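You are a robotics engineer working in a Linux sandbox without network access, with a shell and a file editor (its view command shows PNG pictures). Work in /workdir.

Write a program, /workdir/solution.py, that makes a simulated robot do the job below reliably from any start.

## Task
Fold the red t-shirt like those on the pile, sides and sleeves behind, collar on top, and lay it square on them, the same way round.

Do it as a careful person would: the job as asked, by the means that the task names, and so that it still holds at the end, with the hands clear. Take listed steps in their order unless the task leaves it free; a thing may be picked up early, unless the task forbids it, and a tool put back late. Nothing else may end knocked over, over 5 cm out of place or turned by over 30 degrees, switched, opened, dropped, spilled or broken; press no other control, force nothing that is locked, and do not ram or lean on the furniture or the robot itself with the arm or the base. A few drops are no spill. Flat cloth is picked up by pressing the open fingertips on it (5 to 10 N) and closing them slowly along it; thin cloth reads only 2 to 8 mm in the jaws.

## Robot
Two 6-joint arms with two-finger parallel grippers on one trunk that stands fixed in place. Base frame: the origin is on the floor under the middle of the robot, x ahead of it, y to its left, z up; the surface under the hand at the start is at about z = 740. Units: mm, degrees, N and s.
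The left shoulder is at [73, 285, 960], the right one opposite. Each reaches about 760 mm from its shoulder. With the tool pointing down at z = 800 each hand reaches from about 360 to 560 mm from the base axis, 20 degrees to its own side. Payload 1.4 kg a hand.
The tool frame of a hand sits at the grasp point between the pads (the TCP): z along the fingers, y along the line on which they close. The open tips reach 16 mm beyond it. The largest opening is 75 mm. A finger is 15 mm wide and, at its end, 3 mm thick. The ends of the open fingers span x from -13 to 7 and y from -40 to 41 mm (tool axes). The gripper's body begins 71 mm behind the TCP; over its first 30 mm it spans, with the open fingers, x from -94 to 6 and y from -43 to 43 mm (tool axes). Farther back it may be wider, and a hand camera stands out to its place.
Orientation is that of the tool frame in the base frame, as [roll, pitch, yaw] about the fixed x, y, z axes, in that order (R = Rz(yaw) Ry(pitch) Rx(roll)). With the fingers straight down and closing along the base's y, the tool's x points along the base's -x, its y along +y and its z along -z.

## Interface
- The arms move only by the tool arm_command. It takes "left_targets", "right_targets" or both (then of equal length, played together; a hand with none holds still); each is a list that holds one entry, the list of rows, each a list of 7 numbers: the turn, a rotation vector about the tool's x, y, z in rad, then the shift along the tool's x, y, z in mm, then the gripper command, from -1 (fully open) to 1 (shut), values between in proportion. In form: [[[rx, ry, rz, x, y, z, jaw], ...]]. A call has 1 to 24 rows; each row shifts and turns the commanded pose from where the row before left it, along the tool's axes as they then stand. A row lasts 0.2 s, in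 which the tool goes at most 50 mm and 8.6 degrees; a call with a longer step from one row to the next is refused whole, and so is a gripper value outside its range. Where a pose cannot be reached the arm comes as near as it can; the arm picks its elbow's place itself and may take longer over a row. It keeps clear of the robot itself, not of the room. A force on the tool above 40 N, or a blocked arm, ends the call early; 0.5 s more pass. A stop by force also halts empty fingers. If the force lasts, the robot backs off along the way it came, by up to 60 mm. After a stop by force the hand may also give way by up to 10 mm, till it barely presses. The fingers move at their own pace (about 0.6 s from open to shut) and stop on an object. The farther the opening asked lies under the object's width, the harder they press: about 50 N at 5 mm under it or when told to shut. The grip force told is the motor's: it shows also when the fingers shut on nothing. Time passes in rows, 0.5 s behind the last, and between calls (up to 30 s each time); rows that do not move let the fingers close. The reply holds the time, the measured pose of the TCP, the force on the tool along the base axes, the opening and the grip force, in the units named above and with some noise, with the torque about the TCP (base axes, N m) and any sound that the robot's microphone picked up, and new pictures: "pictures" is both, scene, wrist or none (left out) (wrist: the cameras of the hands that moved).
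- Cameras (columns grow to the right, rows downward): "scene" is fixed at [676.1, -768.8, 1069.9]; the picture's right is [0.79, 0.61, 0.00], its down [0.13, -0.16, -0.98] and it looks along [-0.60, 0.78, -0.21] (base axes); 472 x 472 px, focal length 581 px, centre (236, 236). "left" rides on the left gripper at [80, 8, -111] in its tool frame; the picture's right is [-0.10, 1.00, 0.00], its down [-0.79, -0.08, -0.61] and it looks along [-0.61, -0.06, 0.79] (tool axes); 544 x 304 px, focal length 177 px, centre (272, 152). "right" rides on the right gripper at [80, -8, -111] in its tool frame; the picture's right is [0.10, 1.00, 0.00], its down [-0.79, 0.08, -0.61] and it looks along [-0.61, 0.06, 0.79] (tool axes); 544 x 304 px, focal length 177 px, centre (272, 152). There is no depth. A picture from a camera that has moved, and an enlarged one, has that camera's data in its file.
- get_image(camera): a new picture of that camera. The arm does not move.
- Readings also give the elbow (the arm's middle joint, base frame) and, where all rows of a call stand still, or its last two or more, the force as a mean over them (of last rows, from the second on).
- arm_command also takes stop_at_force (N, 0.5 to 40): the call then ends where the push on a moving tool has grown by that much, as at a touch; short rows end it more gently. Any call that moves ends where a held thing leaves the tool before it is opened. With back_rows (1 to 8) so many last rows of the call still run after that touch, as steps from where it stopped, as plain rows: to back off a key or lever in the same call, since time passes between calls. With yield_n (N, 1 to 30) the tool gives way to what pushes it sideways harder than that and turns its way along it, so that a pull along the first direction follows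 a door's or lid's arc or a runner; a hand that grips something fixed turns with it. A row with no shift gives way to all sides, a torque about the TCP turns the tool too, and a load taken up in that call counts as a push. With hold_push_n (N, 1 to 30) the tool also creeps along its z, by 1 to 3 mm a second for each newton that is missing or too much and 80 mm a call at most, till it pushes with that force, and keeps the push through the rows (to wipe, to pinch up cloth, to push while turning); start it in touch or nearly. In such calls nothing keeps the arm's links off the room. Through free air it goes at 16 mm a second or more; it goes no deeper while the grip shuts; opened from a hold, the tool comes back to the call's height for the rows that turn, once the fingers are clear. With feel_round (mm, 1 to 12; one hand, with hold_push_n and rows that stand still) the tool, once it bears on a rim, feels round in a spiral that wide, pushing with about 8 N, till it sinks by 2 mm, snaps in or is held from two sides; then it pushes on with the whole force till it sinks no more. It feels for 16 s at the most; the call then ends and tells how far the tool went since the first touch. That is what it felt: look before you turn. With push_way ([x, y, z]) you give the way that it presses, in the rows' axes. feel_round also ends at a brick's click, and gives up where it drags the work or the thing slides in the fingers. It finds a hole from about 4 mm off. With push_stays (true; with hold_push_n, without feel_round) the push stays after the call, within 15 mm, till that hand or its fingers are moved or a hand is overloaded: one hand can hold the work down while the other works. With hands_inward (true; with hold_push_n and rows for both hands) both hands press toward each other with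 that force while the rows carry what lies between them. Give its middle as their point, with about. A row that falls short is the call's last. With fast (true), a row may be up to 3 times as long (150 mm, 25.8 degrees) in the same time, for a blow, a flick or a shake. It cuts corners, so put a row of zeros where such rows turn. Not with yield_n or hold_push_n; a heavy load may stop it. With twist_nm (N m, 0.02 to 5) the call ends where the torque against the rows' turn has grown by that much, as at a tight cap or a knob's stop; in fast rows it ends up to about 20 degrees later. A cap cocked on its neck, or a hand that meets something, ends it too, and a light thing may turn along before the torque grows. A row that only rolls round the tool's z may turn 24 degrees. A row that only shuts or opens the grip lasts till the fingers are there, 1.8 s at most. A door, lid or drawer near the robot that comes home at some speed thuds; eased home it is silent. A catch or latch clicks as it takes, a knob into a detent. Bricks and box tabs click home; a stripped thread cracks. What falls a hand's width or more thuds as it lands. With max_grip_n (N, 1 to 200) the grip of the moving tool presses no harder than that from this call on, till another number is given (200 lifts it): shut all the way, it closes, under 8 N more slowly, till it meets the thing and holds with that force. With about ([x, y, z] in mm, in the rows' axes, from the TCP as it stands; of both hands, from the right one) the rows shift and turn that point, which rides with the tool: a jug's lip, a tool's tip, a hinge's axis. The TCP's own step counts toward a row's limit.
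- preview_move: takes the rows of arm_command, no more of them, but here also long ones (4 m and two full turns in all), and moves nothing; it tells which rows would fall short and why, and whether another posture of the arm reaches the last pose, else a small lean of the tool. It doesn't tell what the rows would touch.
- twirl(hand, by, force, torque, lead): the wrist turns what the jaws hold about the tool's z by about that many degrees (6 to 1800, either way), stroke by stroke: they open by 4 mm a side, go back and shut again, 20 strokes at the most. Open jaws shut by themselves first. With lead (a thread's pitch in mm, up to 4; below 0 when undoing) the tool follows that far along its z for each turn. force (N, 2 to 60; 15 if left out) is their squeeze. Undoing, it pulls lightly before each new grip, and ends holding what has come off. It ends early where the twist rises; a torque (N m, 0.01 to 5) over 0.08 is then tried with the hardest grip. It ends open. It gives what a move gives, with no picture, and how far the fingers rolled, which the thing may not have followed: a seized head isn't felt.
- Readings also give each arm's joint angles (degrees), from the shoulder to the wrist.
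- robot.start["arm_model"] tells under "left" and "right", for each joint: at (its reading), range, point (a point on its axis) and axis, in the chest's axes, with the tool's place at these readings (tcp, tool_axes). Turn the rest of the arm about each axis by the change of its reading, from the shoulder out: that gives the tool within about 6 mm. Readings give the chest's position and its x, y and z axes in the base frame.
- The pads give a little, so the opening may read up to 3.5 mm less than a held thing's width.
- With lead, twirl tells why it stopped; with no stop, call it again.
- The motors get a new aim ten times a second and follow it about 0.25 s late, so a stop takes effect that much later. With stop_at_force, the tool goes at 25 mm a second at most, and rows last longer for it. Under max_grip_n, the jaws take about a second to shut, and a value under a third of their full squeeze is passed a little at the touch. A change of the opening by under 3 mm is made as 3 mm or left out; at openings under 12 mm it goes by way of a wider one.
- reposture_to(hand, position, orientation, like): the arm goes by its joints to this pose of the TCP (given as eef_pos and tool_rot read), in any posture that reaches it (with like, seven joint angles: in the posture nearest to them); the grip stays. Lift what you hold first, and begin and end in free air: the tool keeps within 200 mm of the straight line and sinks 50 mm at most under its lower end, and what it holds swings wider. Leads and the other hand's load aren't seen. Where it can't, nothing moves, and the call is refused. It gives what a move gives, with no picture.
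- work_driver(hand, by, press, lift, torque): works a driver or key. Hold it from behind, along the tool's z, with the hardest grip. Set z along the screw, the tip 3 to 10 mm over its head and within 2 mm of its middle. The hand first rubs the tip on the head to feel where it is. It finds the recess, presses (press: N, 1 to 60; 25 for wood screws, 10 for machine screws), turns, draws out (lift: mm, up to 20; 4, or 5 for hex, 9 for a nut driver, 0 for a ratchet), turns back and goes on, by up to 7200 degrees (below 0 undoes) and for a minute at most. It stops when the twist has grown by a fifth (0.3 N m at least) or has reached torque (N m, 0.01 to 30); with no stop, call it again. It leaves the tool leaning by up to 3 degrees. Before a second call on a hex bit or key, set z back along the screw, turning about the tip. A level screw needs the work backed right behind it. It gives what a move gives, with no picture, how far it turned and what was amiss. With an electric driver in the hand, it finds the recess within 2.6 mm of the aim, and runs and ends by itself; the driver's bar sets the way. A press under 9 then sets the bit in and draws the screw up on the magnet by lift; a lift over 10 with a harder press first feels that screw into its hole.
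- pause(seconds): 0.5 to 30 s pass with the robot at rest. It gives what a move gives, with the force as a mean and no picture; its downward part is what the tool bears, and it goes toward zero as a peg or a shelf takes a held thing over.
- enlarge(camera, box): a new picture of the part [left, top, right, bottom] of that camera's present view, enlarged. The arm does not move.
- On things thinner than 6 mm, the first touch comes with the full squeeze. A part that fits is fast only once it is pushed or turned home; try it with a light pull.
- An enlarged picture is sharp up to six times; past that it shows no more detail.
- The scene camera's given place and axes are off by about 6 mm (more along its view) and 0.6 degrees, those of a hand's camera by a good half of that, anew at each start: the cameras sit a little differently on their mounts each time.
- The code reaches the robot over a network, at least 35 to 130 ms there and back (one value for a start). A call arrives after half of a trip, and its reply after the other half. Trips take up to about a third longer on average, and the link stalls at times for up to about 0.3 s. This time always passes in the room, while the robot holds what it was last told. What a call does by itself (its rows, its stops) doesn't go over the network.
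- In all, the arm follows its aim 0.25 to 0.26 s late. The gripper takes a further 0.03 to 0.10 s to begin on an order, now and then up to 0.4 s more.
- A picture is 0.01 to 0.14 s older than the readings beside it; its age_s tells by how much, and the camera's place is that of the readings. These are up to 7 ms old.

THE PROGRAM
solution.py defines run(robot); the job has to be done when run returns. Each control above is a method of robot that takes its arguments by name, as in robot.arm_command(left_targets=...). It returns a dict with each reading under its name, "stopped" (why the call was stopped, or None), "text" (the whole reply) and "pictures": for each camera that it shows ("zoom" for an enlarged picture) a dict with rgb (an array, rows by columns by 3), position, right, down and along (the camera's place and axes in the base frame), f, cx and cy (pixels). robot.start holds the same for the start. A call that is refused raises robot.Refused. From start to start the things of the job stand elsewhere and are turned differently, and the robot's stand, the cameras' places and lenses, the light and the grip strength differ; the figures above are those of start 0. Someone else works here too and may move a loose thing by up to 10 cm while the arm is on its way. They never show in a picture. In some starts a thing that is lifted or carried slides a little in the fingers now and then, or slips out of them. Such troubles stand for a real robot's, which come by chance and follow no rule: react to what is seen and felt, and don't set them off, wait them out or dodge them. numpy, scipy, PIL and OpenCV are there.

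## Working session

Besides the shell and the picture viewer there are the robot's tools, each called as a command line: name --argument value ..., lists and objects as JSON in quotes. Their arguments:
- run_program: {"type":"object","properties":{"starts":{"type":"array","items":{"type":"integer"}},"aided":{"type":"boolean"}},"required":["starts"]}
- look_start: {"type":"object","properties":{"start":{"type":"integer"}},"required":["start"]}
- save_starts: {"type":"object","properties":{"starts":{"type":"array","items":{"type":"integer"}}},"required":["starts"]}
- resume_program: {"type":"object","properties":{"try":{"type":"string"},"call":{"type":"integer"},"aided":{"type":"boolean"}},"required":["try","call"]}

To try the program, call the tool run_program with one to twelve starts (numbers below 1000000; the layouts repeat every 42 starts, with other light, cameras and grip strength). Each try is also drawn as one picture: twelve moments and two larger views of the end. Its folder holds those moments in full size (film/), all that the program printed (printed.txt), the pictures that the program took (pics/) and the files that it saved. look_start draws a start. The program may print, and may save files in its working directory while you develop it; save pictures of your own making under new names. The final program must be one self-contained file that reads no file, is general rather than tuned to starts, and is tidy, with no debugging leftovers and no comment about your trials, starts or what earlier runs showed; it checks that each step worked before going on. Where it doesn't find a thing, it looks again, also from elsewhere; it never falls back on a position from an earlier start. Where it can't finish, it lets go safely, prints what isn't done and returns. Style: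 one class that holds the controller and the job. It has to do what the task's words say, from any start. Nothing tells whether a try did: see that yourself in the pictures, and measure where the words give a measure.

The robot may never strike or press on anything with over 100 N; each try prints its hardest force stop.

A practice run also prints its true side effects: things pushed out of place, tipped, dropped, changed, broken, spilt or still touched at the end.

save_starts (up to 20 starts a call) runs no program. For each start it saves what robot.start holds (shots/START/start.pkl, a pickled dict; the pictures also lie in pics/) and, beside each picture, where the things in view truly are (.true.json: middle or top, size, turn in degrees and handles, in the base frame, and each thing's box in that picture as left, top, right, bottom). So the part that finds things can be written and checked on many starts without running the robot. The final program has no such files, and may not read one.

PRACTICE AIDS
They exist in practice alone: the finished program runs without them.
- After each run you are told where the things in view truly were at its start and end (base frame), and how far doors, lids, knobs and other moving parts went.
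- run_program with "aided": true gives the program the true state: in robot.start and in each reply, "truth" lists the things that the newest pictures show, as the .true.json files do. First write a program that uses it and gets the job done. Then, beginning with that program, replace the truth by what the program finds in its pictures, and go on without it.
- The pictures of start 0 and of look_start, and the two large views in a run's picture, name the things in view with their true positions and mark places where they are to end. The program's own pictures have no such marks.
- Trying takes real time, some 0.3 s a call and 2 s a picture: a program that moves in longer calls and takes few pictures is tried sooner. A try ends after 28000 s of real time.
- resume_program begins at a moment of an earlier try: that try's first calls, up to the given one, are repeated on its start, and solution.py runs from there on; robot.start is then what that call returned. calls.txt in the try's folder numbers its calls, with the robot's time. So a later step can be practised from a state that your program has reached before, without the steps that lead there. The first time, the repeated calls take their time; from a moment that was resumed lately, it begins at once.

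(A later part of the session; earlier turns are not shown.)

```bash
cd /workdir; sed -n 740,1040p dev/core.py
```

```text
        self.pinch_firmly({"right": (tip, axes)}, along, 45.0, 130.0)
        base, toward = level(foot("right"), 0), bearing("right", tip)
        way = [self.upright("right", base + r * heading(toward + a) + z * UP, lean)
               for r, a, z, lean in ((550, 8, 1200, 65), (500, 18, 1350, 90))]
        self.travel({"right": [(level(tip, 940), axes)] + way})
        return True

    def take_from_table(self, toward):
        """Pinch the corner of the shirt that lies farthest toward this heading and lift it."""
        border = outlines(self.survey(self.place_for_shirt(262, 20, 268), (-30, 420), (-230, 230))[0], 0)[0] + CHART_ORIGIN
        corner = border[np.argmax(border @ heading(toward)[:2])]
        inward = unit(level(border[np.linalg.norm(border - corner, axis=1) < 50].mean(0) - corner, 0))
        tip = level(corner, TABLE + 6) + 26 * inward
        self.pinch_firmly({"right": self.squarely("right", tip, bearing("right", tip))}, inward, 40.0)
        self.travel({"right": [self.upright("right", level(tip, 1000), 30), self.upright("right", vec(480, -330, 1320), 85)]})
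        self.watch_post()

    def watch_post(self, height=1053.0, lean=55.0):
        """Turn the left camera to where the hanging shirt ends."""
        toward = bearing("left", HANG)
        self.jaw["left"] = 56.0
        self.swing({"left": self.solve("left", level(HANG, height) - 175 * heading(toward), tool(toward, lean))})

    def sight_low_tip(self, near=None):
        """The left camera's place and its ray to the low tip of the hanging shirt, once that is at rest."""
        last = np.zeros(3)
        for _ in range(7):
            view = self.snap("left")
            ray = lowest_ray(view, near)
            if ray is None:
                raise Setback("no shirt hangs from the right hand")
            if np.linalg.norm(ray - last) < 0.015:
                break
            last = ray
            self.call("pause", seconds=0.5)
        return view.eye, unit(ray)

    def catch_low_tip(self):
        """Let the shirt hang from the right hand and take its lowest corner with the left."""
        self.swing({"right": self.solve("right", HANG, tool(15, 90))}, gently=True)
        for _ in range(3):
            above = self.sight_low_tip()
            self.watch_post(1020.0, 85.0)
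            tip = crossing(*zip(above, self.sight_low_tip(above[1])))
            if np.linalg.norm(tip - level(HANG, 980)) < 170:
                axes = tool(bearing("left", tip), 90)
                self.travel({"left": [(tip + ahead * axes[:, 2] + up * UP, axes) for ahead, up in ((-95, -10), (-30, -20))]})
                self.travel({"left": [(tip + 22 * axes[:, 2] + 13 * UP, axes)]})
                self.jaws({"left": 0.0})
                if self.holds("left"):
                    return
            self.watch_post()
        raise Setback("the left hand does not catch the hanging shirt")

    def place_for_shirt(self, x, angle, margin):
        """Where the neck is to lie, so that the left sleeve is clear of the pile."""
        edge = min(spot(self.pile, u, -PILE_HALF[1], 0)[1] for u in (-PILE_HALF[0], 0))
        return Place(vec(x, edge - margin, TABLE), angle)

    def spread(self):
        """Draw the shirt out on the table by the two corners held; gives where its neck should then lie."""
        neck = self.place_for_shirt(297, 36, 275)
        neck.middle[1] = min(neck.middle[1], -392)
        span = np.linalg.norm(self.pose("left")[0] - self.pose("right")[0]) + 18
        angle, roll = neck.angle - 48, {"left": 70, "right": -60}
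        end = spot(neck, 414, 106, 0) - span / 2 * heading(angle + 90)
        run = (end[0] - 208) / heading(angle)[0]

        def station(share, z, lean):
            return end - (1 - share) * run * heading(angle), angle, z, lean

        def go(*stations, **pace):
            self.travel({hand: [self.upright(hand, spot(Place(middle, a), 0, side * span / 2, TABLE + z + 4 * side),
                                             lean, roll[hand]) for middle, a, z, lean in stations]
                         for hand, side in SIDE.items()}, **pace)
            self.check_hold(*SIDE)

        go((vec(420, -290, 0), 0, 460, 75))
        go(station(0, 325, 30), gently=True)
        go(station(0.07, 265, 30), station(0.55, 135, 20), station(0.88, 48, 5), station(1, 22, 0), step=36)
        self.jaws({"left": 40.0, "right": 44.0})
        ways = {}
        for hand in SIDE:
            tip, axes = self.pose(hand)
            back = -35 * axes[:, 2] + 8 * UP if hand == "left" else 14 * heading(neck.angle - 70) + 10 * UP
            ways[hand] = [(tip + back, axes), (tip + 1.5 * back + 70 * UP, axes)]
        self.travel(ways, 25)
        return Place(spot(neck, 8, 30, TABLE), neck.angle - 3)

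    # ---- Folding ----

    def survey(self, near, along, across):
        """The patch that the shirt covers and whether its print shows, seen with the left hand out of the way."""
        self.jaw = {hand: 0.0 for hand in SIDE}
        self.swing({"left": self.solve("left", vec(380, 70, 1000), tool(-70, 25))})
        for points in (region(near, along, across, TABLE), area(vec(430, -420, 0), 220, 280, TABLE)):
            patch, face_up = shirt_patch(self.look("right", points), self.pile)
            if patch is not None:
                return patch, face_up
        raise Setback("the shirt is not to be seen on the table")

    def take_top(self, neck, across, near, far, stretch):
        """Pinch the cloth between near and far from the neck with both hands, so far to either side."""
        tips = {hand: spot(neck, (near + far) / 2, side * across, neck.middle[2] + 10 + 2 * side)
                for hand, side in SIDE.items()}
        spots = {"left": self.squarely("left", tips["left"], bearing("left", tips["left"]), 30),
                 "right": self.squarely("right", tips["right"], neck.angle - 65, -14)}
        self.pinch_firmly(spots, np.sign(far) * heading(neck.angle), abs(far - near))
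        self.grips = {hand: (across + stretch, turn(UP, -neck.angle) @ axes) for hand, (_, axes) in spots.items()}

    def carry(self, place, *stations, **pace):
        """Take the held top edge through stations, each so far along a place and so high over it."""
        self.travel({hand: [(spot(place, u, SIDE[hand] * v, place.middle[2] + z), turn(UP, place.angle) @ axes)
                            for u, z in stations] for hand, (v, axes) in self.grips.items()}, **pace)
        self.check_hold(*SIDE)

    def shake_out(self, neck, goal):
        """Lift the shirt by its shoulders and lay it flat, face down, with the neck at the goal."""
        self.take_top(neck, 132.0, 37.0, 83.0, 4.0)
        self.carry(neck, (105, 130), (190, 400), step=36)
        self.carry(goal, (414, 372), gently=True)
        self.carry(goal, (408, 322), (215, 172), (67, 70), step=33)
        self.carry(goal, (77, 20), (68, 14), step=18)
        for hand in SIDE:
            self.press(hand, 4.0, np.interp(range(11), [3, 9], [0, 60]), -22 * heading(goal.angle))
        self.travel({hand: [(self.pose(hand)[0] + 75 * UP, self.pose(hand)[1])] for hand in SIDE}, 25)

    def flatten(self, neck):
        """Shake the roughly spread shirt out till it lies flat; gives its neck and where to pinch the sleeves."""
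        patch, face_up = self.survey(neck, (-30, 220), (-220, 220))
        neck, misfit = fit_edge(patch, top_edge(110, 238), neck)
        if misfit > 1.1:
            raise Setback("the shoulders do not show")
        if face_up:
            raise FaceUp("the shirt lies face up")
        goal = self.place_for_shirt(264, 20, 268)
        for _ in range(3):
            self.shake_out(neck, goal)
            patch, _ = self.survey(goal, (-30, 420), (-230, 230))
            neck, misfit = fit_edge(patch, body_outline(), goal)
            sleeves = {side: sleeve_spot(patch, neck, side) for side in (-1, 1)}
            if misfit < 1.8 and all(sleeves.values()) and fit_edge(patch, top_edge(66, 66), neck, 15, 6)[1] < 0.7:
                return neck, sleeves
            if misfit > 2.8:
                break
        raise Setback("the shirt does not lie flat")

    def turn_over(self, goal, axes, rise):
        """Take the cloth in the right hand along an arch, so high, to the goal."""
        tip, first = self.pose("right")
        spin = Rotation.from_matrix(first.T @ axes).as_rotvec()
        self.travel({"right": [(tip + (goal - tip) * (1 - np.cos(np.pi * t)) / 2 + rise * np.sin(np.pi * t) * UP,
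                                first @ Rotation.from_rotvec(t * spin).as_matrix()) for t in np.linspace(0, 1, 7)[1:]]}, 33)
        self.check_hold("right")

    def fold_side(self, neck, side, u, v):
        """Turn a side over onto the back by its sleeve, pinched at u, v, and smooth the sleeve out."""
        inward, axes = -side * heading(neck.angle + 90), tool(neck.angle, 0)
        self.pinch_firmly({"right": self.squarely("right", spot(neck, u, side * v, TABLE + 6), neck.angle)}, inward)
        root = v - 23
        goal = spot(neck, u - 8, side * (2 * STRIP_HALF - root + 18), TABLE + 23 + 3 * side)
        self.turn_over(goal, axes, 0.7 * (root - STRIP_HALF))
        short = np.clip(2 * (self.fold_edge(neck, side) - STRIP_HALF), 0, 60)
        self.travel({"right": [(goal + short * inward, axes)]}, 25)
        self.let_go({"right": 55 * inward}, 32.0, -6.0)

    def fold_edge(self, neck, side):
        """How far from the middle line the fold lies that the right hand is making."""
        rgb, seen = chart(self.snap("right"), TABLE + 8)
        v = np.arange(50.0, 200)
        bare = sample(seen & ~is_red(rgb), neck, np.arange(60.0, 111, 5)[:, None], side * v) > 0.5
        bare = np.minimum(bare[:, :-6], bare[:, 6:])
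        return np.median(v[bare.argmax(1)])

    def find_strip(self, near, length):
        """Place of the folded strip's neck, midway between its sides."""
        patch, _ = self.survey(near, (-30, length), (-130, 150))
        neck, misfit = fit_edge(patch, top_edge(66, 66), near)
        right, left = side_edges(patch, neck, np.arange(40, 181, 20))
        if misfit > 1.2 or not 145 < np.median(right + left) < 225 or max(right + left) > 250:
            raise Setback("the sides are not folded in properly")
        return Place(spot(neck, 0, (left - right)[:3].mean() / 2, TABLE), neck.angle)

    def draw_near(self, neck):
        """Drag the collar end of the strip well into the left arm's reach; gives its new place."""
        tip = spot(neck, 40, 62, TABLE + 8)
        reach = level(tip - foot("left"), 0)
        if np.linalg.norm(reach) < 640 and tip[0] > 255:
            return neck
        shift = vec(275 - tip[0], max(-570 - reach[1], 0), 0)
        twist = -shift[1] / 5
        self.pinch_firmly({"right": self.squarely("right", tip, neck.angle - 90)}, heading(neck.angle))
        self.travel({"right": [(level(tip + shift, TABLE + 14), turn(UP, twist) @ self.pose("right")[1])]}, 20)
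        self.let_go({"right": -20 * heading(neck.angle + twist)}, 40.0)
        return self.find_strip(Place(neck.middle + shift, neck.angle + twist), 220)

    def lift_strip(self, neck):
        """Take the strip by its collar end and let it hang."""
        self.take_top(neck, GRIP_ACROSS, GRIP_FROM, GRIP_TO, 1.0)
        self.carry(neck, (85, 130), (150, DROP + 85), step=36)

    def twist_grips(self, angle):
        """Turn the outer ends of both grips toward the hem by this angle."""
        self.grips = {hand: (v, turn(UP, -SIDE[hand] * angle) @ axes) for hand, (v, axes) in self.grips.items()}

    def lay_lower_half(self):
        """Lay the hanging strip's hem on the pile and its lower half toward the robot; twisting keeps its sides shut."""
        self.twist_grips(22)
        self.carry(self.pile, (25, DROP + 42), gently=True)
        self.call("pause", seconds=0.7)
        self.carry(self.pile, *[(u, DROP - z) for u, z in ((15, 4), (-40, 24), (-97, 62), (-140, 115), (-148, 165))], step=28)
        self.twist_grips(-22)

    def lay_upper_half(self):
        self.carry(self.pile, (-140, 168), (-55, 140), (13, 85), (44, 48), (40, 30), step=28)

    def release(self, stroke=90):
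        self.jaws({hand: 30.0 for hand in SIDE})
        ahead, poses = heading(self.pile.angle), {hand: self.pose(hand) for hand in SIDE}
        self.travel({hand: [(tip + stroke * ahead - 4 * UP, axes), (tip + (stroke + 25) * ahead - 100 * axes[:, 2], axes)]
                     for hand, (tip, axes) in poses.items()}, 25)

    def lay_on_pile(self, neck):
        """Hang the strip over the pile, lay its lower half toward the robot and its upper half back over that."""
        self.lift_strip(neck)
        self.lay_lower_half()
        self.lay_upper_half()
        self.release()

    def pat(self):
        """Press the folded shirt flat with the open fingers."""
        self.rest("left")
        self.jaw["right"] = 70.0
        way = [(spot(self.pile, u, v, PILE_TOP + z), tool(self.pile.angle, 0))
               for u, v in ((20, 0), (-35, 0), (-88, -35), (-88, 35)) for z in (70, 12, 70)]
        self.swing({"right": self.solve("right", way[0][0] + 50 * UP, way[0][1])})
        self.travel({"right": way}, 30)

    def inspect(self):
        """Look whether the shirt lies square on the pile."""
        self.rest("right")
        view = self.look("left", area(self.pile.middle, 160, 150, PILE_TOP + 10))
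        self.rest("left")
        return view

    # ---- The job ----

    def make_strip(self, basket):
        """Get the shirt out, flat and folded to a strip, beginning anew from a corner if a step fails."""
        toward, in_basket = -70, True
        for _ in range(6):
            try:
                in_basket = in_basket and self.take_from_basket(basket)
                if not in_basket:
                    self.take_from_table(toward)
                    toward = 45
                self.catch_low_tip()
                in_basket = False
                neck, sleeves = self.flatten(self.spread())
                for side, (u, v) in sleeves.items():
                    self.fold_side(neck, side, u, v)
                return self.draw_near(self.find_strip(neck, 420))
            except Setback as setback:
                print(f"Beginning anew: {setback}.")
                toward = 120 if isinstance(setback, FaceUp) else toward
                self.set_down()
        raise Setback("the shirt would not fold")

    def work(self):
        """Do the job; where that cannot be, let go safely and say what is not done."""
        undone = ["the shirt is not folded on the pile"]
        try:
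            self.pile = self.find_pile(self.calibrate() + vec(50, 0, 0))
            self.rest("left")
            home = self.find_basket(BASKET_ZONE)
            undone.append("the basket is not back in its place")
            basket = self.move_basket(home, ASIDE)
            neck = self.make_strip(basket)
            self.rest("right")
            self.pile = self.find_pile(self.pile.middle)
            self.lay_on_pile(neck)
            undone.pop(0)
            self.inspect()
            self.move_basket(self.find_basket(basket), home)
            self.rest("right")
        except (Setback, self.robot.Refused) as trouble:
            print(f"Not done: {' and '.join(undone)} ({trouble}).")
            with suppress(Setback, self.robot.Refused):
                self.set_down()


def run(robot):
    ShirtFolder(robot).work()
```

```bash
cd /workdir; cat dev/lab.py; cat dev/exp24.py; ls tools; cat tools/f.py | head -120
```

```text
"""logging, pictures and truth around the core class"""
import os,pickle,time,contextlib,traceback,sys
import core
from core import *
np.set_printoptions(precision=1,suppress=True,linewidth=220)
TAGS=dict(calibrate='cal',find_pile='pile',move_basket='basket',find_basket='basket',take_from_basket='heap',take_from_table='regrip',catch_low_tip='hang',spread='lay',flatten='first',shake_out='shake',fold_side='sleeve',find_strip='strip',draw_near='drag',lift_strip='lift',pat='pat',release='release',lay_lower_half='lower',lay_upper_half='upper',inspect='end',set_down='down')
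class Lab(ShirtFolder):
    def __init__(s,robot):
        super().__init__(robot); s.n=0; s.np=0; s.tag='cal'; s.t0=time.time(); s.trace=open('trace.txt','w'); s.off=np.zeros(3); s.things={}; s.N=None
        s.no=int(os.getcwd().split('start')[-1].split('_')[0]); s.dry=os.getcwd().startswith('/tmp'); s.note_truth()
        for m,t in TAGS.items():
            if hasattr(s,m): setattr(s,m,s.tagged(getattr(s,m),t))
        def fit(patch,edge,near,*a):
            M,m=fit_edge(patch,edge,near,*a)
            if not a:
                s.N=M; s.say('neck',s.local(near,M.middle)[:2],'%.1f misfit %.2f'%(M.angle,m),s.local(M,s.corners()))
                if s.tag=='strip': s.say('edges',*[e.astype(int) for e in side_edges(patch,M,[30,60,100,140,180,240,300,360])])
            return M,m
        core.fit_edge=fit
    def tagged(s,f,t):
        def g(*a,**k):
            s.tag=t; r=f(*a,**k)
            if t=='cal' and 'pile' in s.things: P=s.things['pile']; s.off=level(r-(np.array(P['centre'])-52*heading(P['yaw']+90)),0); s.say('off',s.off,s.error['left'][3:6],s.error['right'][3:6],s.gains['left'],s.gains['right'])
            if t=='pile' and 'pile' in s.things: P=s.things['pile']; s.say(r.middle,'%.0f'%r.angle,s.local(r,P['centre']+s.off),'%.1f'%(r.angle-P['yaw']-90))
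            if t=='hang': s.say('caught',((s.corners()[0]-s.pose('left')[0])@s.pose('left')[1]).round(),'span %.0f'%np.linalg.norm(s.pose('left')[0]-s.pose('right')[0]))
            if t=='shake': s.tag='flat'

            if t=='end':
                s.scene(area(s.pile.middle,150,150,790)); s.note()
                if 'shirt' in s.things: T=s.things['shirt']; s.say('box',s.local(s.pile,np.array(T['corners'])+s.off),T['top_z'],s.local(s.pile,s.things['pile']['centre']+s.off))
            return r
        return g
    def note_truth(s):
        for t in s.state.get('truth',[]):
            k={'red t-shirt':'shirt','shirt basket':'basket'}.get(t['name'],'pile' if t['centre'][2]>760 else 'low'); s.things[k]=t
    def call(s,name,**a):
        r=super().call(name,**a); s.n+=1; s.note_truth(); st=s.state; T=s.things.get('shirt',{})
        print(s.n,name[:3],s.tag,'%.1f %.0f'%(st['time'],time.time()-s.t0),*[x for h in SIDE for x in(h[0].upper(),s.pose(h)[0].round().astype(int).tolist(),st[h+'_contact_force'],st[h+'_opening'],st[h+'_grip_force'])],'|',T.get('own_corners'),T.get('neck'),T.get('lies_open'),r.get('stopped') or '',file=s.trace,flush=True)
        if r.get('stopped'): print('  stopped',s.tag,r['stopped'][:110])
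        return r
    def snap(s,hand,points=None):
        v=super().snap(hand,points); s.np+=1
        if not s.dry:
            n=f'{s.np:02d}_{s.tag}'; cv2.imwrite(n+'.png',v.rgb[...,::-1])
            pickle.dump(dict(view=v._asdict(),things=dict(s.things),off=s.off,hand=hand,pose={h:s.pose(h) for h in SIDE},q=s.joints(hand),error=s.error,jaw=dict(s.jaw),pile=s.pile and tuple(s.pile),N=s.N and tuple(s.N)),open(n+'.pkl','wb'))
        return v
    def scene(s,points):
        if s.dry: return
        p=s.robot.start['pictures']['scene']; v=View(p['rgb'],vec(*p['position']),np.array([p[k] for k in('right','down','along')]),p['f'],vec(p['cx'],p['cy']),None)
        uv=project(v,points); box=np.r_[np.clip(uv.min(0)-10,0,440),np.clip(uv.max(0)+10,30,472)]
        z=s.call('enlarge',camera='scene',box=[int(b) for b in box])['pictures']['zoom']; s.np+=1; cv2.imwrite(f'{s.np:02d}_{s.tag}_scene.png',z['rgb'][...,::-1])
    def say(s,*a): print('%.0f'%s.state['time'],s.tag,*a,flush=True)
    def corners(s):
        T=s.things.get('shirt'); return np.array(T['own_corners']+[T['neck']])+s.off if T else np.zeros((5,3))
    def press(s,h,push,op,*a):
        p0=s.pose(h)[0]; t=s.state['time']; w=super().press(h,push,op,*a); b=bearing(h,p0)
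        s.say('open' if a else 'pinch',h[0],s.local(s.N,p0) if s.N else p0.round(),'slide',((s.pose(h)[0]-p0)@turn(UP,b)).round(),'r %.0f t %.1f'%(np.linalg.norm((p0-foot(h))[:2]),s.state['time']-t),s.state[h+'_opening'],s.state[h+'_grip_force']); return w
    def local(s,P,p): return ((p-P.middle)@turn(UP,P.angle)).round().astype(int).tolist()
    def note(s): s.say(s.local(s.pile,np.array([s.pose(h)[0] for h in SIDE])),s.local(s.pile,s.corners()),[s.state[h+'_opening'] for h in SIDE])
    def follow(s,*a,**k):
        try: super().follow(*a,**k)
        except Setback as e: s.say('SHORT',e,s.state.get('text','')[:300]); raise
    def fold_edge(s,N,side):
        e=95. if s.dry else super().fold_edge(N,side); s.say('edge',e,s.local(N,s.pose('right')[0])); return e
def quiet(cls):
    def run(robot):
        with open('log.txt','w',buffering=1) as o, contextlib.redirect_stdout(o):
            try: cls(robot).job()
            except Exception: traceback.print_exc(file=o)
    return run
import sys; sys.path.insert(0,'/workdir/dev')
from lab import *
PLAN=dict(zip((189,184,221,218,182,215,190,203,198,219,216,183),'zPab zWbc zPca zWac zPbaW zWcbP aWbc bPca cWab aPcbW bWacP cPba'.split()))
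PATH={'z':((67,70,0),(77,20,0),(68,14,0)),'a':((67,70,0),(77,20,0),(68,14,0)),'b':((92,95,22),(138,25,-15),(68,16,0)),'c':((80,85,0),(112,22,0),(68,15,0))}
class Exp(Lab):
    def job(s):
        s.plan=PLAN[s.no]; s.say(s.plan); s.first=True
        s.pile=s.find_pile(s.calibrate()+vec(50,0,0)); s.rest('left'); home=s.find_basket(BASKET_ZONE); basket=s.move_basket(home,ASIDE)
        s.take_from_basket(basket); s.catch_low_tip(); neck=s.spread(); s.tag='first'
        patch,up=s.survey(neck,(-30,220),(-220,220)); neck,m=core.fit_edge(patch,top_edge(110,238),neck); goal=s.place_for_shirt(264,20,268)
        if m>1.1: raise Setback('shoulders')
        todo=list(s.plan); extra=1
        while todo:
            k=s.kind=todo.pop(0)
            if k in 'PW': near=s.pull(neck,k); s.tag='flat'
            else: s.shake_out(neck,goal); near=goal
            patch,_=s.survey(near,(-30,420),(-230,230)); neck,m=core.fit_edge(patch,body_outline(),near); c=core.fit_edge(patch,top_edge(66,66),neck,15,6)[1]; s.say('collar %.2f'%c,'KIND',k,[sleeve_spot(patch,neck,d) for d in(-1,1)])
            if (m>1.5 or c>.4) and k not in 'PW' and extra and (not todo or todo[0] not in 'PW'): todo.insert(0,'PW'[s.no%2]); extra=0
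        for side in (-1,1): s.fold_side(neck,side,*(sleeve_spot(patch,neck,side) or (105,175)))
        neck=s.draw_near(s.find_strip(neck,420)); s.lift_strip(neck); s.lay_lower_half(); s.note(); s.lay_upper_half(); s.release(); s.inspect()
    def pull(s,neck,k):
        s.tag='pull'; tip=spot(neck,365,0,TABLE+6); shift=62*heading(neck.angle-22); h='right'; pose=(tip,s.squarely(h,tip+shift,bearing(h,tip))[1]); s.say('lean %.0f'%np.degrees(np.arccos(-pose[1][2,2])))
        if k=='P':
            s.pinch_firmly({h:pose},-heading(neck.angle),34.); s.travel({h:[(level(tip+shift,TABLE+14),s.pose(h)[1])]},15); s.slide_open([h],np.zeros(3))
        else:
            s.jaw[h]=70.; s.swing({h:s.solve(h,tip+60*UP,pose[1])}); near=(tip+12*UP,pose[1]); s.travel({h:[near]}); s.settle({h:near}); p0,axes=s.pose(h)
            way=unit(-UP-.5*level(axes[:,2],0)); steps=np.array([0*shift]*5+[shift/8]*8+[0*shift])@axes
            s.call('arm_command',hold_push_n=5.,push_way=(way@axes).tolist(),right_targets=[np.c_[0*steps,steps,np.full(len(steps),1-140/WIDEST)].tolist()])
            s.say('wiped',s.local(Place(p0,neck.angle),s.pose(h)[0]),s.state['right_contact_force']); s.travel({h:[(s.pose(h)[0]+70*UP-20*level(axes[:,2],0),axes)]},25)
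        return Place(neck.middle+.7*shift,neck.angle-2)
    def slide_open(s,hands,shift):
        rows={}
        for h in hands:
            tip,axes=s.pose(h); down=(TABLE-3+4*SIDE[h]-tip[2])/3*UP; steps=np.array([down]*3+[0*down]+[shift/6]*6)@axes
            rows[h]=np.c_[0*steps,steps,1-2*np.interp(range(10),[3,9],[0,60])/WIDEST].tolist(); s.jaw[h]=60.
        s.send(rows); s.say('opened',[(int(s.pose(h)[0][2]),s.state[h+'_contact_force']) for h in hands])
        s.travel({h:[(s.pose(h)[0]+80*UP,s.pose(h)[1])] for h in hands},25)
    def carry3(s,place,*st,**pace):
        s.travel({h:[(spot(place,u,SIDE[h]*v+dv,place.middle[2]+z),turn(UP,place.angle)@a) for u,z,dv in st] for h,(v,a) in s.grips.items()},**pace); s.check_hold(*SIDE)
    def shots(s,goal):
        if s.first and not s.dry: s.tag='land'; s.snap('left'); s.snap('right'); s.scene(region(goal,(-30,120),(-240,240),780)); s.tag='shake'
    def shake_out(s,neck,goal):
        k=s.kind; tips={h:spot(neck,60,d*132,TABLE+10+2*d) for h,d in SIDE.items()}; b=bearing('left',tips['left'])
        spots={'left':s.squarely('left',tips['left'],b,38 if k in 'ab' else 30),'right':s.squarely('right',tips['right'],neck.angle-65,-14)}
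        s.pinch_firmly(spots,heading(neck.angle),46.)
        s.grips={h:(136.,turn(UP,-neck.angle)@a) for h,(_,a) in spots.items()}; s.grips['left']=(136.,tool(b-neck.angle,20 if k in 'ab' else 30))
        s.carry(neck,(105,130),(190,400),step=36); s.carry(goal,(414,372),gently=True); w=PATH[k]
        s.carry3(goal,(408,322,0),(215,172+(w[0][1]-70)*.6,w[0][2]/2),w[0],step=33); s.shots(goal)
        s.carry3(goal,*w[1:],step=18); s.shots(goal); s.first=False
        if k=='z':
            for h in SIDE: s.press(h,4.0,np.interp(range(11),[3,9],[0,60]),-22*heading(goal.angle))
            s.travel({h:[(s.pose(h)[0]+75*UP,s.pose(h)[1])] for h in SIDE},25)
        else: s.slide_open(SIDE,-22*heading(goal.angle))
    def find_strip(s,near,length):
        patch,_=s.survey(near,(-30,length),(-130,150)); neck,m=core.fit_edge(patch,top_edge(66,66),near); r,l=side_edges(patch,neck,[40,60,80]); mid=(l-r)/2
        return Place(spot(neck,0,mid.mean(),TABLE),neck.angle)
run=quiet(Exp)
c122.py
cal.py
cal2.py
cal3.py
cal4.py
cal5.py
calviews.py
camchk.py
ch.py
chk.py
col.py
edge.py
edges.py
f.py
flap.py
hang.py
hang2.py
l23.py
l24.py
m.py
mm.py
mont.py
ov.py
sh.py
t1.py
t2.py
tip.py
tips.py
tips2.py
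tips3.py
tips4.py
v.py
wb.py
import sys; sys.path.insert(0,'/workdir/dev')
from dry import *
FAIL=os.environ.get('FAIL','')
class D(solution.Exp):
    fails=0
    def snap(s,h,points=None): return None
    def survey(s,N,U,V):
        s.jaw={h:0. for h in SIDE}; s.swing({"left": s.solve("left", vec(380, 70, 1000), tool(-70, 25))}); s.look('right',region(N,U,V,TABLE))
        h=[(0,0),(-3,25),(-13,51),(33,132),(92,238),(185,198),(169,162),(418,152)] if s.tag in('first','flat','regrip') else [(0,0),(-3,25),(-13,51),(8,88),(410,95)]
        pts=h+[(u,-v) for u,v in h[::-1]]
        if s.tag=='regrip': pts=[(0,0),(-13,51),(92,238),(185,198),(420,110),(110,-200),(33,-132),(-13,-51)]; N=Place(vec(297,-400,740),35)
        return filled(np.int32([spot(N,u,v,0)[:2]-CHART_ORIGIN for u,v in pts]),CHART_SIZE[::-1]),False
    def check_hold(s,*h):
        if s.tag==FAIL and s.fails<2: s.fails+=1; raise Setback('test')
    def calibrate(s):
        s.jaw={h:0. for h in SIDE}; s.rest(*SIDE); return np.array(s.things['pile']['centre'])-[52,0,0]
    def find_pile(s,n): s.look('left',area(n,150,150,780)); P=s.things['pile']; return Place(level(P['centre'],PILE_TOP),P['yaw']+90)
    def find_basket(s,n,*a):
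        s.look('right',area(n.middle,150,130,790)); B=s.things['basket']; return Place(level(B['centre'],RIM),(B['yaw']+90)%180-90) if n is BASKET_ZONE else n
    def take_from_basket(s,b):
        old=core.chart; rgb=np.zeros(CHART_SIZE[::-1]+(3,),np.uint8); cv2.fillPoly(rgb,[np.int32([spot(b,u,v,0)[:2]-CHART_ORIGIN for u,v in((-89,-53),(60,-60),(60,60),(-40,60))])],(200,50,50))
        core.chart=lambda *a:(rgb,None); r=super().take_from_basket(b); core.chart=old; return r
    def inspect(s): s.rest('right'); s.look("left", area(s.pile.middle, 160, 150, PILE_TOP + 10)); s.rest('left')
    def sight_low_tip(s,b=None):
        p,R=s.pose('left'); e=p+R@vec(80,0,-127); s.things['shirt']['own_corners'][0]=[410,-170,950]; return e,unit(vec(410,-170,950)-e)
import traceback
for n in map(int,sys.argv[1:]):
    os.makedirs(f'/tmp/fk/start{n}',exist_ok=True); os.chdir(f'/tmp/fk/start{n}'); f=Fake(n); j=f.job=D(f); print('=====',n,j.things['pile']['centre'],j.things['pile']['yaw']+90,end=' ')
    try: j.job()
    except Exception: print('Error',j.tag,traceback.format_exc()[-350:].replace('\n',' '))
    print('===== t',round(f.st['time']))
```

```bash
cd /workdir; cat tools/ch.py; for s in 219 221; do echo == $s; grep -E " sleeve | strip " runs/024_start$s/trace.txt | cut -c1-330 | head -34; done
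```

```text
"""charts of saved views: ch.py cols scale files"""
import sys,pickle; sys.path[:0]=['/workdir/dev','/workdir/tools']
from core import *
def load(f):
    d=pickle.load(open(f.replace('.png','.pkl'),'rb')); d['view']=View(**d['view']); return d
def px(p): return (int(p[0]-CHART_ORIGIN[0]),int(p[1]-CHART_ORIGIN[1]))
def crop(im,x=(190,740),y=(-640,-100)): return np.ascontiguousarray(im[y[0]+1060:y[1]+1060,x[0]-100:x[1]-100].transpose(1,0,2)[::-1,::-1,::-1])
def grid(ims,cols,scale,names=None):
    ims=[cv2.resize(i,None,fx=scale,fy=scale,interpolation=cv2.INTER_AREA) for i in ims]
    if names:
        for i,n in zip(ims,names): cv2.putText(i,n,(3,13),0,.45,(0,255,255),1)
    ims+=[0*ims[0]]*(-len(ims)%cols); cv2.imwrite('/workdir/view/m.jpg',np.vstack([np.hstack(ims[i:i+cols]) for i in range(0,len(ims),cols)]),[1,88])
def name(f): return f.split('start')[-1][:-4]
if __name__=='__main__':
    ims=[]
    for f in sys.argv[3:]:
        d=load(f); end='_end' in f or '_pile' in f; rgb=chart(d['view'],800 if end else TABLE+4)[0]; T=d['things'].get('shirt')
        if T:
            for c in T['own_corners']+[T['neck']]: cv2.circle(rgb,px(np.array(c)+d['off']),3,(0,255,0),1)
        ims.append(crop(rgb,(190,550),(-220,160)) if end else crop(rgb))
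    grid(ims,int(sys.argv[1]),float(sys.argv[2]),[name(f) for f in sys.argv[3:]])
== 219
174 arm sleeve 357.3 2158 L [380, 70, 1000] [0.1, -0.4, -0.4] 0.0 45.7 R [477, -525, 805] [-4.0, 1.5, 0.4] 46.4 0.0 | [[652.0, -86.0, 742.0], [750.0, -396.0, 748.0], [483.0, -552.0, 744.0], [333.0, -139.0, 762.0]] [301.0, -381.0, 742.0] 0.96 
175 arm sleeve 358.3 2160 L [380, 70, 1000] [-0.5, -0.7, -0.4] 0.0 45.3 R [484, -527, 759] [1.6, -0.5, -0.2] 46.4 0.0 | [[652.0, -86.0, 742.0], [750.0, -396.0, 748.0], [482.0, -553.0, 741.0], [333.0, -139.0, 762.0]] [301.0, -381.0, 742.0] 0.96 
176 arm sleeve 362.9 2209 L [380, 70, 1000] [0.9, -0.9, 0.2] 0.0 45.1 R [483, -527, 747] [0.0, 0.7, 7.0] 3.8 59.3 | [[652.0, -88.0, 742.0], [750.0, -396.0, 748.0], [484.0, -540.0, 741.0], [333.0, -139.0, 762.0]] [304.0, -384.0, 742.0] 0.96 
177 arm sleeve 363.9 2220 L [380, 70, 1000] [0.1, 0.2, 0.8] 0.0 45.5 R [480, -526, 760] [-1.8, 1.6, 0.3] 3.8 58.4 | [[652.0, -88.0, 742.0], [750.0, -396.0, 748.0], [484.0, -538.0, 746.0], [333.0, -139.0, 762.0]] [304.0, -384.0, 742.0] 0.96 
178 arm sleeve 365.9 2245 L [380, 70, 1000] [1.6, -0.2, 0.2] 0.0 44.7 R [423, -380, 763] [2.1, 0.2, -0.5] 3.8 59.4 | [[652.0, -88.0, 742.0], [732.0, -331.0, 757.0], [428.0, -393.0, 754.0], [333.0, -139.0, 762.0]] [304.0, -384.0, 742.0] 0.81 
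179 get sleeve 365.9 2248 L [380, 70, 1000] [1.6, -0.2, 0.2] 0.0 44.7 R [423, -380, 763] [2.1, 0.2, -0.5] 3.8 59.4 | [[652.0, -88.0, 742.0], [732.0, -329.0, 756.0], [426.0, -394.0, 753.0], [333.0, -139.0, 762.0]] [304.0, -384.0, 742.0] 0.8 
180 arm sleeve 367.1 2262 L [380, 70, 1000] [0.3, 1.1, -0.1] 0.0 45.6 R [410, -353, 757] [0.6, -0.6, 0.3] 3.8 58.9 | [[653.0, -88.0, 742.0], [724.0, -326.0, 753.0], [416.0, -369.0, 750.0], [333.0, -139.0, 762.0]] [302.0, -380.0, 742.0] 0.76 
181 arm sleeve 368.1 2273 L [380, 70, 1000] [1.0, 0.8, -0.2] 0.0 45.2 R [409, -352, 757] [0.0, 0.6, -0.5] 31.8 0.0 | [[652.0, -88.0, 742.0], [725.0, -329.0, 756.0], [416.0, -375.0, 751.0], [333.0, -139.0, 762.0]] [302.0, -380.0, 742.0] 0.77 
182 arm sleeve 370.0 2293 L [380, 70, 1000] [-0.5, -0.9, 0.0] 0.0 45.2 R [386, -291, 824] [-0.4, 0.8, -1.4] 31.8 0.1 | [[653.0, -88.0, 742.0], [717.0, -332.0, 756.0], [403.0, -331.0, 757.0], [333.0, -138.0, 762.0]] [300.0, -353.0, 747.0] 0.72 
183 arm sleeve 371.4 2298 L [380, 70, 1000] [2.0, -0.8, -0.2] 0.0 45.4 R [357, -158, 810] [-0.7, -1.2, 0.4] 45.8 0.2 | [[653.0, -88.0, 742.0], [717.0, -332.0, 756.0], [403.0, -332.0, 757.0], [333.0, -138.0, 762.0]] [300.0, -353.0, 747.0] 0.72 
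184 arm sleeve 372.4 2303 L [380, 70, 1000] [0.0, 0.3, -0.3] 0.0 45.0 R [356, -159, 760] [-0.2, -0.9, 1.7] 45.8 0.1 | [[653.0, -88.0, 742.0], [717.0, -332.0, 756.0], [403.0, -332.0, 757.0], [333.0, -138.0, 761.0]] [300.0, -353.0, 747.0] 0.72 
185 arm sleeve 377.0 2360 L [380, 70, 1000] [-0.1, 0.4, 0.5] 0.0 44.8 R [355, -161, 746] [-0.2, 0.6, 7.5] 2.9 59.3 | [[654.0, -87.0, 742.0], [716.0, -330.0, 756.0], [403.0, -332.0, 757.0], [344.0, -161.0, 748.0]] [299.0, -352.0, 746.0] 0.72 
186 arm sleeve 377.9 2370 L [380, 70, 1000] [0.9, 0.2, 0.5] 0.0 45.6 R [352, -165, 763] [0.1, 0.2, -0.5] 2.7 59.3 | [[652.0, -85.0, 742.0], [716.0, -329.0, 756.0], [403.0, -332.0, 757.0], [343.0, -159.0, 763.0]] [299.0, -352.0, 746.0] 0.72 
187 arm sleeve 379.9 2391 L [380, 70, 1000] [-0.4, 0.2, 0.4] 0.0 45.3 R [407, -310, 771] [-1.7, 0.0, 0.9] 2.7 58.7 | [[681.0, -169.0, 755.0], [716.0, -329.0, 756.0], [400.0, -331.0, 760.0], [398.0, -306.0, 770.0]] [298.0, -351.0, 746.0] 0.55 
188 get sleeve 379.9 2394 L [380, 70, 1000] [-0.4, 0.2, 0.4] 0.0 45.3 R [407, -310, 771] [-1.7, 0.0, 0.9] 2.7 58.7 | [[681.0, -169.0, 755.0], [716.0, -329.0, 756.0], [400.0, -331.0, 760.0], [398.0, -306.0, 770.0]] [298.0, -351.0, 746.0] 0.55 
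189 arm sleeve 381.3 2410 L [380, 70, 1000] [0.2, -0.6, 0.9] 0.0 44.8 R [421, -366, 765] [-0.1, 0.0, 0.1] 2.9 59.2 | [[673.0, -177.0, 747.0], [716.0, -330.0, 757.0], [402.0, -346.0, 748.0], [411.0, -361.0, 765.0]] [297.0, -354.0, 746.0] 0.47 
190 arm sleeve 382.3 2422 L [380, 70, 1000] [0.8, -0.5, 0.0] 0.0 45.2 R [421, -366, 766] [-0.9, 0.0, 0.0] 31.6 0.0 | [[673.0, -176.0, 747.0], [716.0, -330.0, 757.0], [402.0, -344.0, 749.0], [403.0, -346.0, 764.0]] [297.0, -354.0, 746.0] 0.48 
191 arm sleeve 384.2 2442 L [380, 70, 1000] [0.0, -0.1, 0.6] 0.0 45.6 R [442, -426, 831] [-0.6, 0.3, -0.5] 31.8 0.1 | [[674.0, -176.0, 747.0], [716.0, -330.0, 757.0], [402.0, -345.0, 749.0], [418.0, -382.0, 764.0]] [297.0, -354.0, 746.0] 0.48 
192 arm strip 385.0 2447 L [379, 70, 1000] [0.2, -0.6, -0.1] 0.0 45.7 R [442, -426, 831] [0.1, -0.2, -0.6] 31.8 0.0 | [[674.0, -176.0, 747.0], [716.0, -330.0, 757.0], [402.0, -345.0, 749.0], [418.0, -382.0, 764.0]] [297.0, -354.0, 746.0] 0.48 
193 arm strip 388.9 2450 L [379, 70, 1000] [1.1, -0.4, 0.7] 0.0 45.0 R [517, -374, 1101] [1.2, -1.7, 1.0] 0.0 45.5 | [[674.0, -176.0, 747.0], [716.0, -330.0, 757.0], [402.0, -345.0, 749.0], [418.0, -382.0, 764.0]] [297.0, -354.0, 746.0] 0.48 
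194 pau strip 390.5 2453 L [379, 70, 1000] [0.3, 0.1, 0.2] 0.0 45.8 R [517, -374, 1101] [0.1, 0.4, 0.8] 0.0 45.0 | [[674.0, -176.0, 747.0], [716.0, -330.0, 757.0], [402.0, -345.0, 749.0], [418.0, -382.0, 764.0]] [297.0, -354.0, 746.0] 0.48 
195 get strip 390.5 2453 L [379, 70, 1000] [0.3, 0.1, 0.2] 0.0 45.8 R [517, -374, 1101] [0.1, 0.4, 0.8] 0.0 45.0 | [[674.0, -176.0, 747.0], [716.0, -330.0, 757.0], [402.0, -345.0, 749.0], [418.0, -382.0, 764.0]] [297.0, -354.0, 746.0] 0.48 
196 enl strip 390.5 2454 L [379, 70, 1000] [0.3, 0.1, 0.2] 0.0 45.8 R [517, -374, 1101] [0.1, 0.4, 0.8] 0.0 45.0 | [[674.0, -176.0, 747.0], [716.0, -330.0, 757.0], [402.0, -345.0, 749.0], [418.0, -382.0, 764.0]] [297.0, -354.0, 746.0] 0.48 
204 arm strip 409.1 2648 L [379, 71, 1002] [-0.7, 1.4, -0.9] 0.0 45.3 R [250, -272, 823] [-0.1, -0.6, 0.6] 39.9 0.0 | [[626.0, -178.0, 748.0], [675.0, -318.0, 757.0], [358.0, -358.0, 756.0], [360.0, -369.0, 766.0]] [249.0, -359.0, 742.0] 0.55 
205 arm strip 413.4 2652 L [380, 70, 1002] [-0.1, -0.5, -0.4] 0.0 45.2 R [411, -409, 970] [-1.0, -0.2, -0.7] 0.0 46.0 | [[626.0, -178.0, 748.0], [675.0, -318.0, 757.0], [358.0, -358.0, 756.0], [360.0, -369.0, 766.0]] [249.0, -359.0, 742.0] 0.55 
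206 pau strip 415.0 2654 L [380, 70, 1002] [-0.5, 0.6, -1.1] 0.0 45.4 R [411, -408, 970] [0.7, 0.7, -0.3] 0.0 44.9 | [[626.0, -178.0, 748.0], [675.0, -318.0, 757.0], [358.0, -358.0, 756.0], [360.0, -369.0, 766.0]] [249.0, -359.0, 742.0] 0.55 
207 get strip 415.0 2655 L [380, 70, 1002] [-0.5, 0.6, -1.1] 0.0 45.4 R [411, -408, 970] [0.7, 0.7, -0.3] 0.0 44.9 | [[626.0, -178.0, 748.0], [675.0, -318.0, 757.0], [358.0, -358.0, 756.0], [360.0, -369.0, 766.0]] [249.0, -359.0, 742.0] 0.55 
208 enl strip 415.0 2655 L [380, 70, 1002] [-0.5, 0.6, -1.1] 0.0 45.4 R [411, -408, 970] [0.7, 0.7, -0.3] 0.0 44.9 | [[626.0, -178.0, 748.0], [675.0, -318.0, 757.0], [358.0, -358.0, 756.0], [360.0, -369.0, 766.0]] [249.0, -359.0, 742.0] 0.55 
== 221
173 arm sleeve 334.2 2181 L [380, 69, 1001] [0.2, -0.2, -0.1] 0.0 44.6 R [451, -561, 805] [-1.1, 0.3, 0.0] 46.5 0.1 | [[669.0, -141.0, 742.0], [734.0, -443.0, 742.0], [449.0, -593.0, 741.0], [326.0, -179.0, 755.0]] [295.0, -401.0, 742.0] 0.95 
174 arm sleeve 335.2 2184 L [380, 69, 1001] [0.6, 0.5, 1.6] 0.0 44.3 R [455, -564, 760] [0.7, -0.4, 0.1] 46.5 0.0 | [[669.0, -141.0, 742.0], [734.0, -443.0, 742.0], [449.0, -593.0, 741.0], [326.0, -179.0, 755.0]] [295.0, -401.0, 742.0] 0.95 
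175 arm sleeve 339.2 2219 L [380, 69, 1001] [0.3, 0.0, 0.1] 0.0 44.6 R [453, -567, 744] [-0.1, -0.5, 6.4] 4.2 59.6 | [[669.0, -143.0, 743.0], [735.0, -443.0, 742.0], [447.0, -581.0, 741.0], [326.0, -179.0, 755.0]] [301.0, -407.0, 742.0] 0.95 
176 arm sleeve 339.9 2228 L [380, 69, 1001] [0.7, -1.1, 0.2] 0.0 44.1 R [445, -561, 752] [1.1, -0.6, -0.8] 4.2 59.6 | [[669.0, -144.0, 744.0], [736.0, -443.0, 742.0], [439.0, -575.0, 741.0], [326.0, -179.0, 755.0]] [299.0, -405.0, 742.0] 0.95 
177 arm sleeve 341.9 2265 L [380, 69, 1001] [0.4, -1.0, 0.8] 0.0 44.6 R [411, -413, 769] [-0.5, 0.0, 0.6] 4.1 59.7 | [[669.0, -145.0, 744.0], [710.0, -452.0, 741.0], [406.0, -426.0, 756.0], [326.0, -179.0, 755.0]] [299.0, -405.0, 742.0] 0.81 
178 get sleeve 341.9 2268 L [380, 69, 1001] [0.4, -1.0, 0.8] 0.0 44.6 R [411, -413, 769] [-0.5, 0.0, 0.6] 4.1 59.7 | [[669.0, -145.0, 744.0], [710.0, -452.0, 742.0], [406.0, -426.0, 755.0], [326.0, -179.0, 755.0]] [299.0, -405.0, 742.0] 0.81 
179 arm sleeve 343.3 2286 L [380, 69, 1001] [0.2, -0.7, 0.3] 0.0 44.0 R [395, -377, 756] [-1.3, -0.5, 0.5] 4.1 59.8 | [[669.0, -145.0, 744.0], [687.0, -453.0, 742.0], [393.0, -394.0, 748.0], [326.0, -179.0, 755.0]] [298.0, -404.0, 742.0] 0.76 
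180 arm sleeve 344.3 2296 L [380, 69, 1001] [0.3, -0.2, 0.4] 0.0 44.3 R [395, -377, 757] [0.2, 0.2, -0.2] 32.1 0.0 | [[669.0, -145.0, 744.0], [688.0, -452.0, 742.0], [395.0, -399.0, 748.0], [326.0, -179.0, 755.0]] [298.0, -404.0, 742.0] 0.76 
181 arm sleeve 346.0 2313 L [379, 69, 1001] [0.8, 0.2, -0.4] 0.0 44.6 R [376, -313, 827] [0.3, -0.4, -0.8] 32.1 0.1 | [[669.0, -145.0, 744.0], [687.0, -452.0, 742.0], [390.0, -362.0, 759.0], [326.0, -179.0, 755.0]] [298.0, -404.0, 742.0] 0.76 
182 arm sleeve 347.2 2319 L [380, 69, 1001] [0.5, 0.0, 0.3] 0.0 44.5 R [372, -196, 809] [-0.6, -0.3, 0.3] 46.1 0.0 | [[669.0, -145.0, 744.0], [687.0, -452.0, 742.0], [390.0, -362.0, 759.0], [326.0, -179.0, 755.0]] [298.0, -404.0, 742.0] 0.76 
183 arm sleeve 348.2 2322 L [380, 69, 1001] [-0.7, -0.7, -0.3] 0.0 44.5 R [375, -195, 757] [0.9, -0.3, 0.8] 46.1 0.1 | [[669.0, -145.0, 744.0], [687.0, -452.0, 742.0], [390.0, -362.0, 759.0], [326.0, -179.0, 755.0]] [298.0, -404.0, 742.0] 0.76 
184 arm sleeve 349.0 2330 L [379, 69, 1001] [1.1, 0.2, -0.2] 0.0 44.4 R [369, -199, 756] [1.1, 1.0, -0.2] 46.1 0.1 | [[669.0, -145.0, 744.0], [687.0, -452.0, 742.0], [390.0, -362.0, 759.0], [326.0, -179.0, 755.0]] [298.0, -404.0, 742.0] 0.76 
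185 arm sleeve 353.2 2374 L [379, 69, 1001] [0.5, -0.2, 0.1] 0.0 44.2 R [371, -202, 743] [0.9, 0.1, 6.6] 4.6 60.0 | [[671.0, -143.0, 742.0], [684.0, -452.0, 742.0], [388.0, -354.0, 759.0], [346.0, -178.0, 755.0]] [294.0, -393.0, 742.0] 0.76 
186 arm sleeve 354.0 2383 L [379, 69, 1001] [0.0, -0.4, -0.1] 0.0 44.7 R [367, -206, 762] [1.4, -0.4, -0.4] 4.6 60.0 | [[666.0, -138.0, 743.0], [683.0, -450.0, 742.0], [386.0, -354.0, 759.0], [340.0, -181.0, 767.0]] [293.0, -393.0, 742.0] 0.75 
187 arm sleeve 355.8 2405 L [379, 69, 1001] [-0.1, -1.2, 0.2] 0.0 44.2 R [402, -323, 769] [-0.5, 0.0, -0.2] 4.6 60.2 | [[647.0, -143.0, 748.0], [683.0, -449.0, 742.0], [386.0, -354.0, 759.0], [373.0, -298.0, 777.0]] [293.0, -393.0, 742.0] 0.61 
188 get sleeve 355.8 2406 L [379, 69, 1001] [-0.1, -1.2, 0.2] 0.0 44.2 R [402, -323, 769] [-0.5, 0.0, -0.2] 4.6 60.2 | [[647.0, -143.0, 748.0], [683.0, -449.0, 742.0], [386.0, -354.0, 759.0], [373.0, -298.0, 777.0]] [293.0, -393.0, 742.0] 0.61 
189 arm sleeve 356.9 2419 L [379, 69, 1001] [1.2, -0.5, -0.3] 0.0 44.8 R [404, -348, 766] [-0.8, 0.6, 0.6] 4.6 60.3 | [[634.0, -160.0, 749.0], [683.0, -449.0, 742.0], [385.0, -367.0, 750.0], [378.0, -321.0, 776.0]] [292.0, -394.0, 742.0] 0.57 
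190 arm sleeve 357.9 2429 L [379, 69, 1001] [-0.8, 0.0, -0.5] 0.0 44.3 R [404, -348, 766] [-0.4, 0.2, 0.1] 31.6 0.0 | [[634.0, -160.0, 749.0], [683.0, -449.0, 742.0], [386.0, -365.0, 751.0], [367.0, -321.0, 778.0]] [292.0, -394.0, 742.0] 0.58 
191 arm sleeve 359.7 2447 L [379, 69, 1001] [-0.3, -0.7, -0.1] 0.0 44.3 R [420, -410, 834] [1.8, -0.9, -0.3] 31.6 0.1 | [[634.0, -160.0, 749.0], [683.0, -449.0, 742.0], [386.0, -364.0, 750.0], [393.0, -419.0, 761.0]] [292.0, -394.0, 742.0] 0.57 
192 arm strip 360.5 2448 L [380, 70, 1001] [0.0, 0.7, 0.3] 0.0 44.4 R [420, -410, 833] [0.2, 0.0, 0.4] 31.6 0.1 | [[634.0, -160.0, 749.0], [683.0, -449.0, 742.0], [386.0, -364.0, 750.0], [393.0, -419.0, 761.0]] [292.0, -394.0, 742.0] 0.57 
193 arm strip 364.5 2452 L [380, 70, 1001] [0.5, -0.9, 0.5] 0.0 44.5 R [488, -355, 1113] [1.0, -0.9, 0.3] 0.0 46.0 | [[634.0, -160.0, 749.0], [683.0, -449.0, 742.0], [386.0, -364.0, 750.0], [393.0, -419.0, 761.0]] [292.0, -394.0, 742.0] 0.57 
194 pau strip 366.1 2453 L [380, 70, 1001] [0.7, -0.2, -0.4] 0.0 44.7 R [489, -356, 1113] [0.0, 0.1, 0.2] 0.0 46.2 | [[634.0, -160.0, 749.0], [683.0, -449.0, 742.0], [386.0, -364.0, 750.0], [393.0, -419.0, 761.0]] [292.0, -394.0, 742.0] 0.57 
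195 get strip 366.1 2454 L [380, 70, 1001] [0.7, -0.2, -0.4] 0.0 44.7 R [489, -356, 1113] [0.0, 0.1, 0.2] 0.0 46.2 | [[634.0, -160.0, 749.0], [683.0, -449.0, 742.0], [386.0, -364.0, 750.0], [393.0, -419.0, 761.0]] [292.0, -394.0, 742.0] 0.57 
196 enl strip 366.1 2455 L [380, 70, 1001] [0.7, -0.2, -0.4] 0.0 44.7 R [489, -356, 1113] [0.0, 0.1, 0.2] 0.0 46.2 | [[634.0, -160.0, 749.0], [683.0, -449.0, 742.0], [386.0, -364.0, 750.0], [393.0, -419.0, 761.0]] [292.0, -394.0, 742.0] 0.57 
204 arm strip 379.5 2560 L [380, 71, 1000] [1.2, 0.2, 0.0] 0.0 44.4 R [251, -270, 822] [-0.2, -0.6, 0.2] 40.1 0.0 | [[610.0, -164.0, 747.0], [612.0, -452.0, 742.0], [332.0, -320.0, 751.0], [325.0, -375.0, 759.0]] [235.0, -323.0, 742.0] 0.56 
205 arm strip 383.7 2565 L [380, 71, 1000] [-0.9, 0.0, 0.0] 0.0 44.3 R [392, -369, 1011] [-1.4, -1.1, -0.2] 0.0 43.5 | [[610.0, -164.0, 747.0], [612.0, -452.0, 742.0], [332.0, -320.0, 751.0], [325.0, -375.0, 759.0]] [235.0, -323.0, 742.0] 0.56 
206 pau strip 385.3 2567 L [380, 71, 1000] [-0.6, 0.8, -0.1] 0.0 44.3 R [393, -369, 1011] [0.9, -0.1, 0.7] 0.0 43.1 | [[610.0, -164.0, 747.0], [612.0, -452.0, 742.0], [332.0, -320.0, 751.0], [325.0, -375.0, 759.0]] [235.0, -323.0, 742.0] 0.56 
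207 get strip 385.3 2568 L [380, 71, 1000] [-0.6, 0.8, -0.1] 0.0 44.3 R [393, -369, 1011] [0.9, -0.1, 0.7] 0.0 43.1 | [[610.0, -164.0, 747.0], [612.0, -452.0, 742.0], [332.0, -320.0, 751.0], [325.0, -375.0, 759.0]] [235.0, -323.0, 742.0] 0.56 
208 enl strip 385.3 2569 L [380, 71, 1000] [-0.6, 0.8, -0.1] 0.0 44.3 R [393, -369, 1011] [0.9, -0.1, 0.7] 0.0 43.1 | [[610.0, -164.0, 747.0], [612.0, -452.0, 742.0], [332.0, -320.0, 751.0], [325.0, -375.0, 759.0]] [235.0, -323.0, 742.0] 0.56 
```

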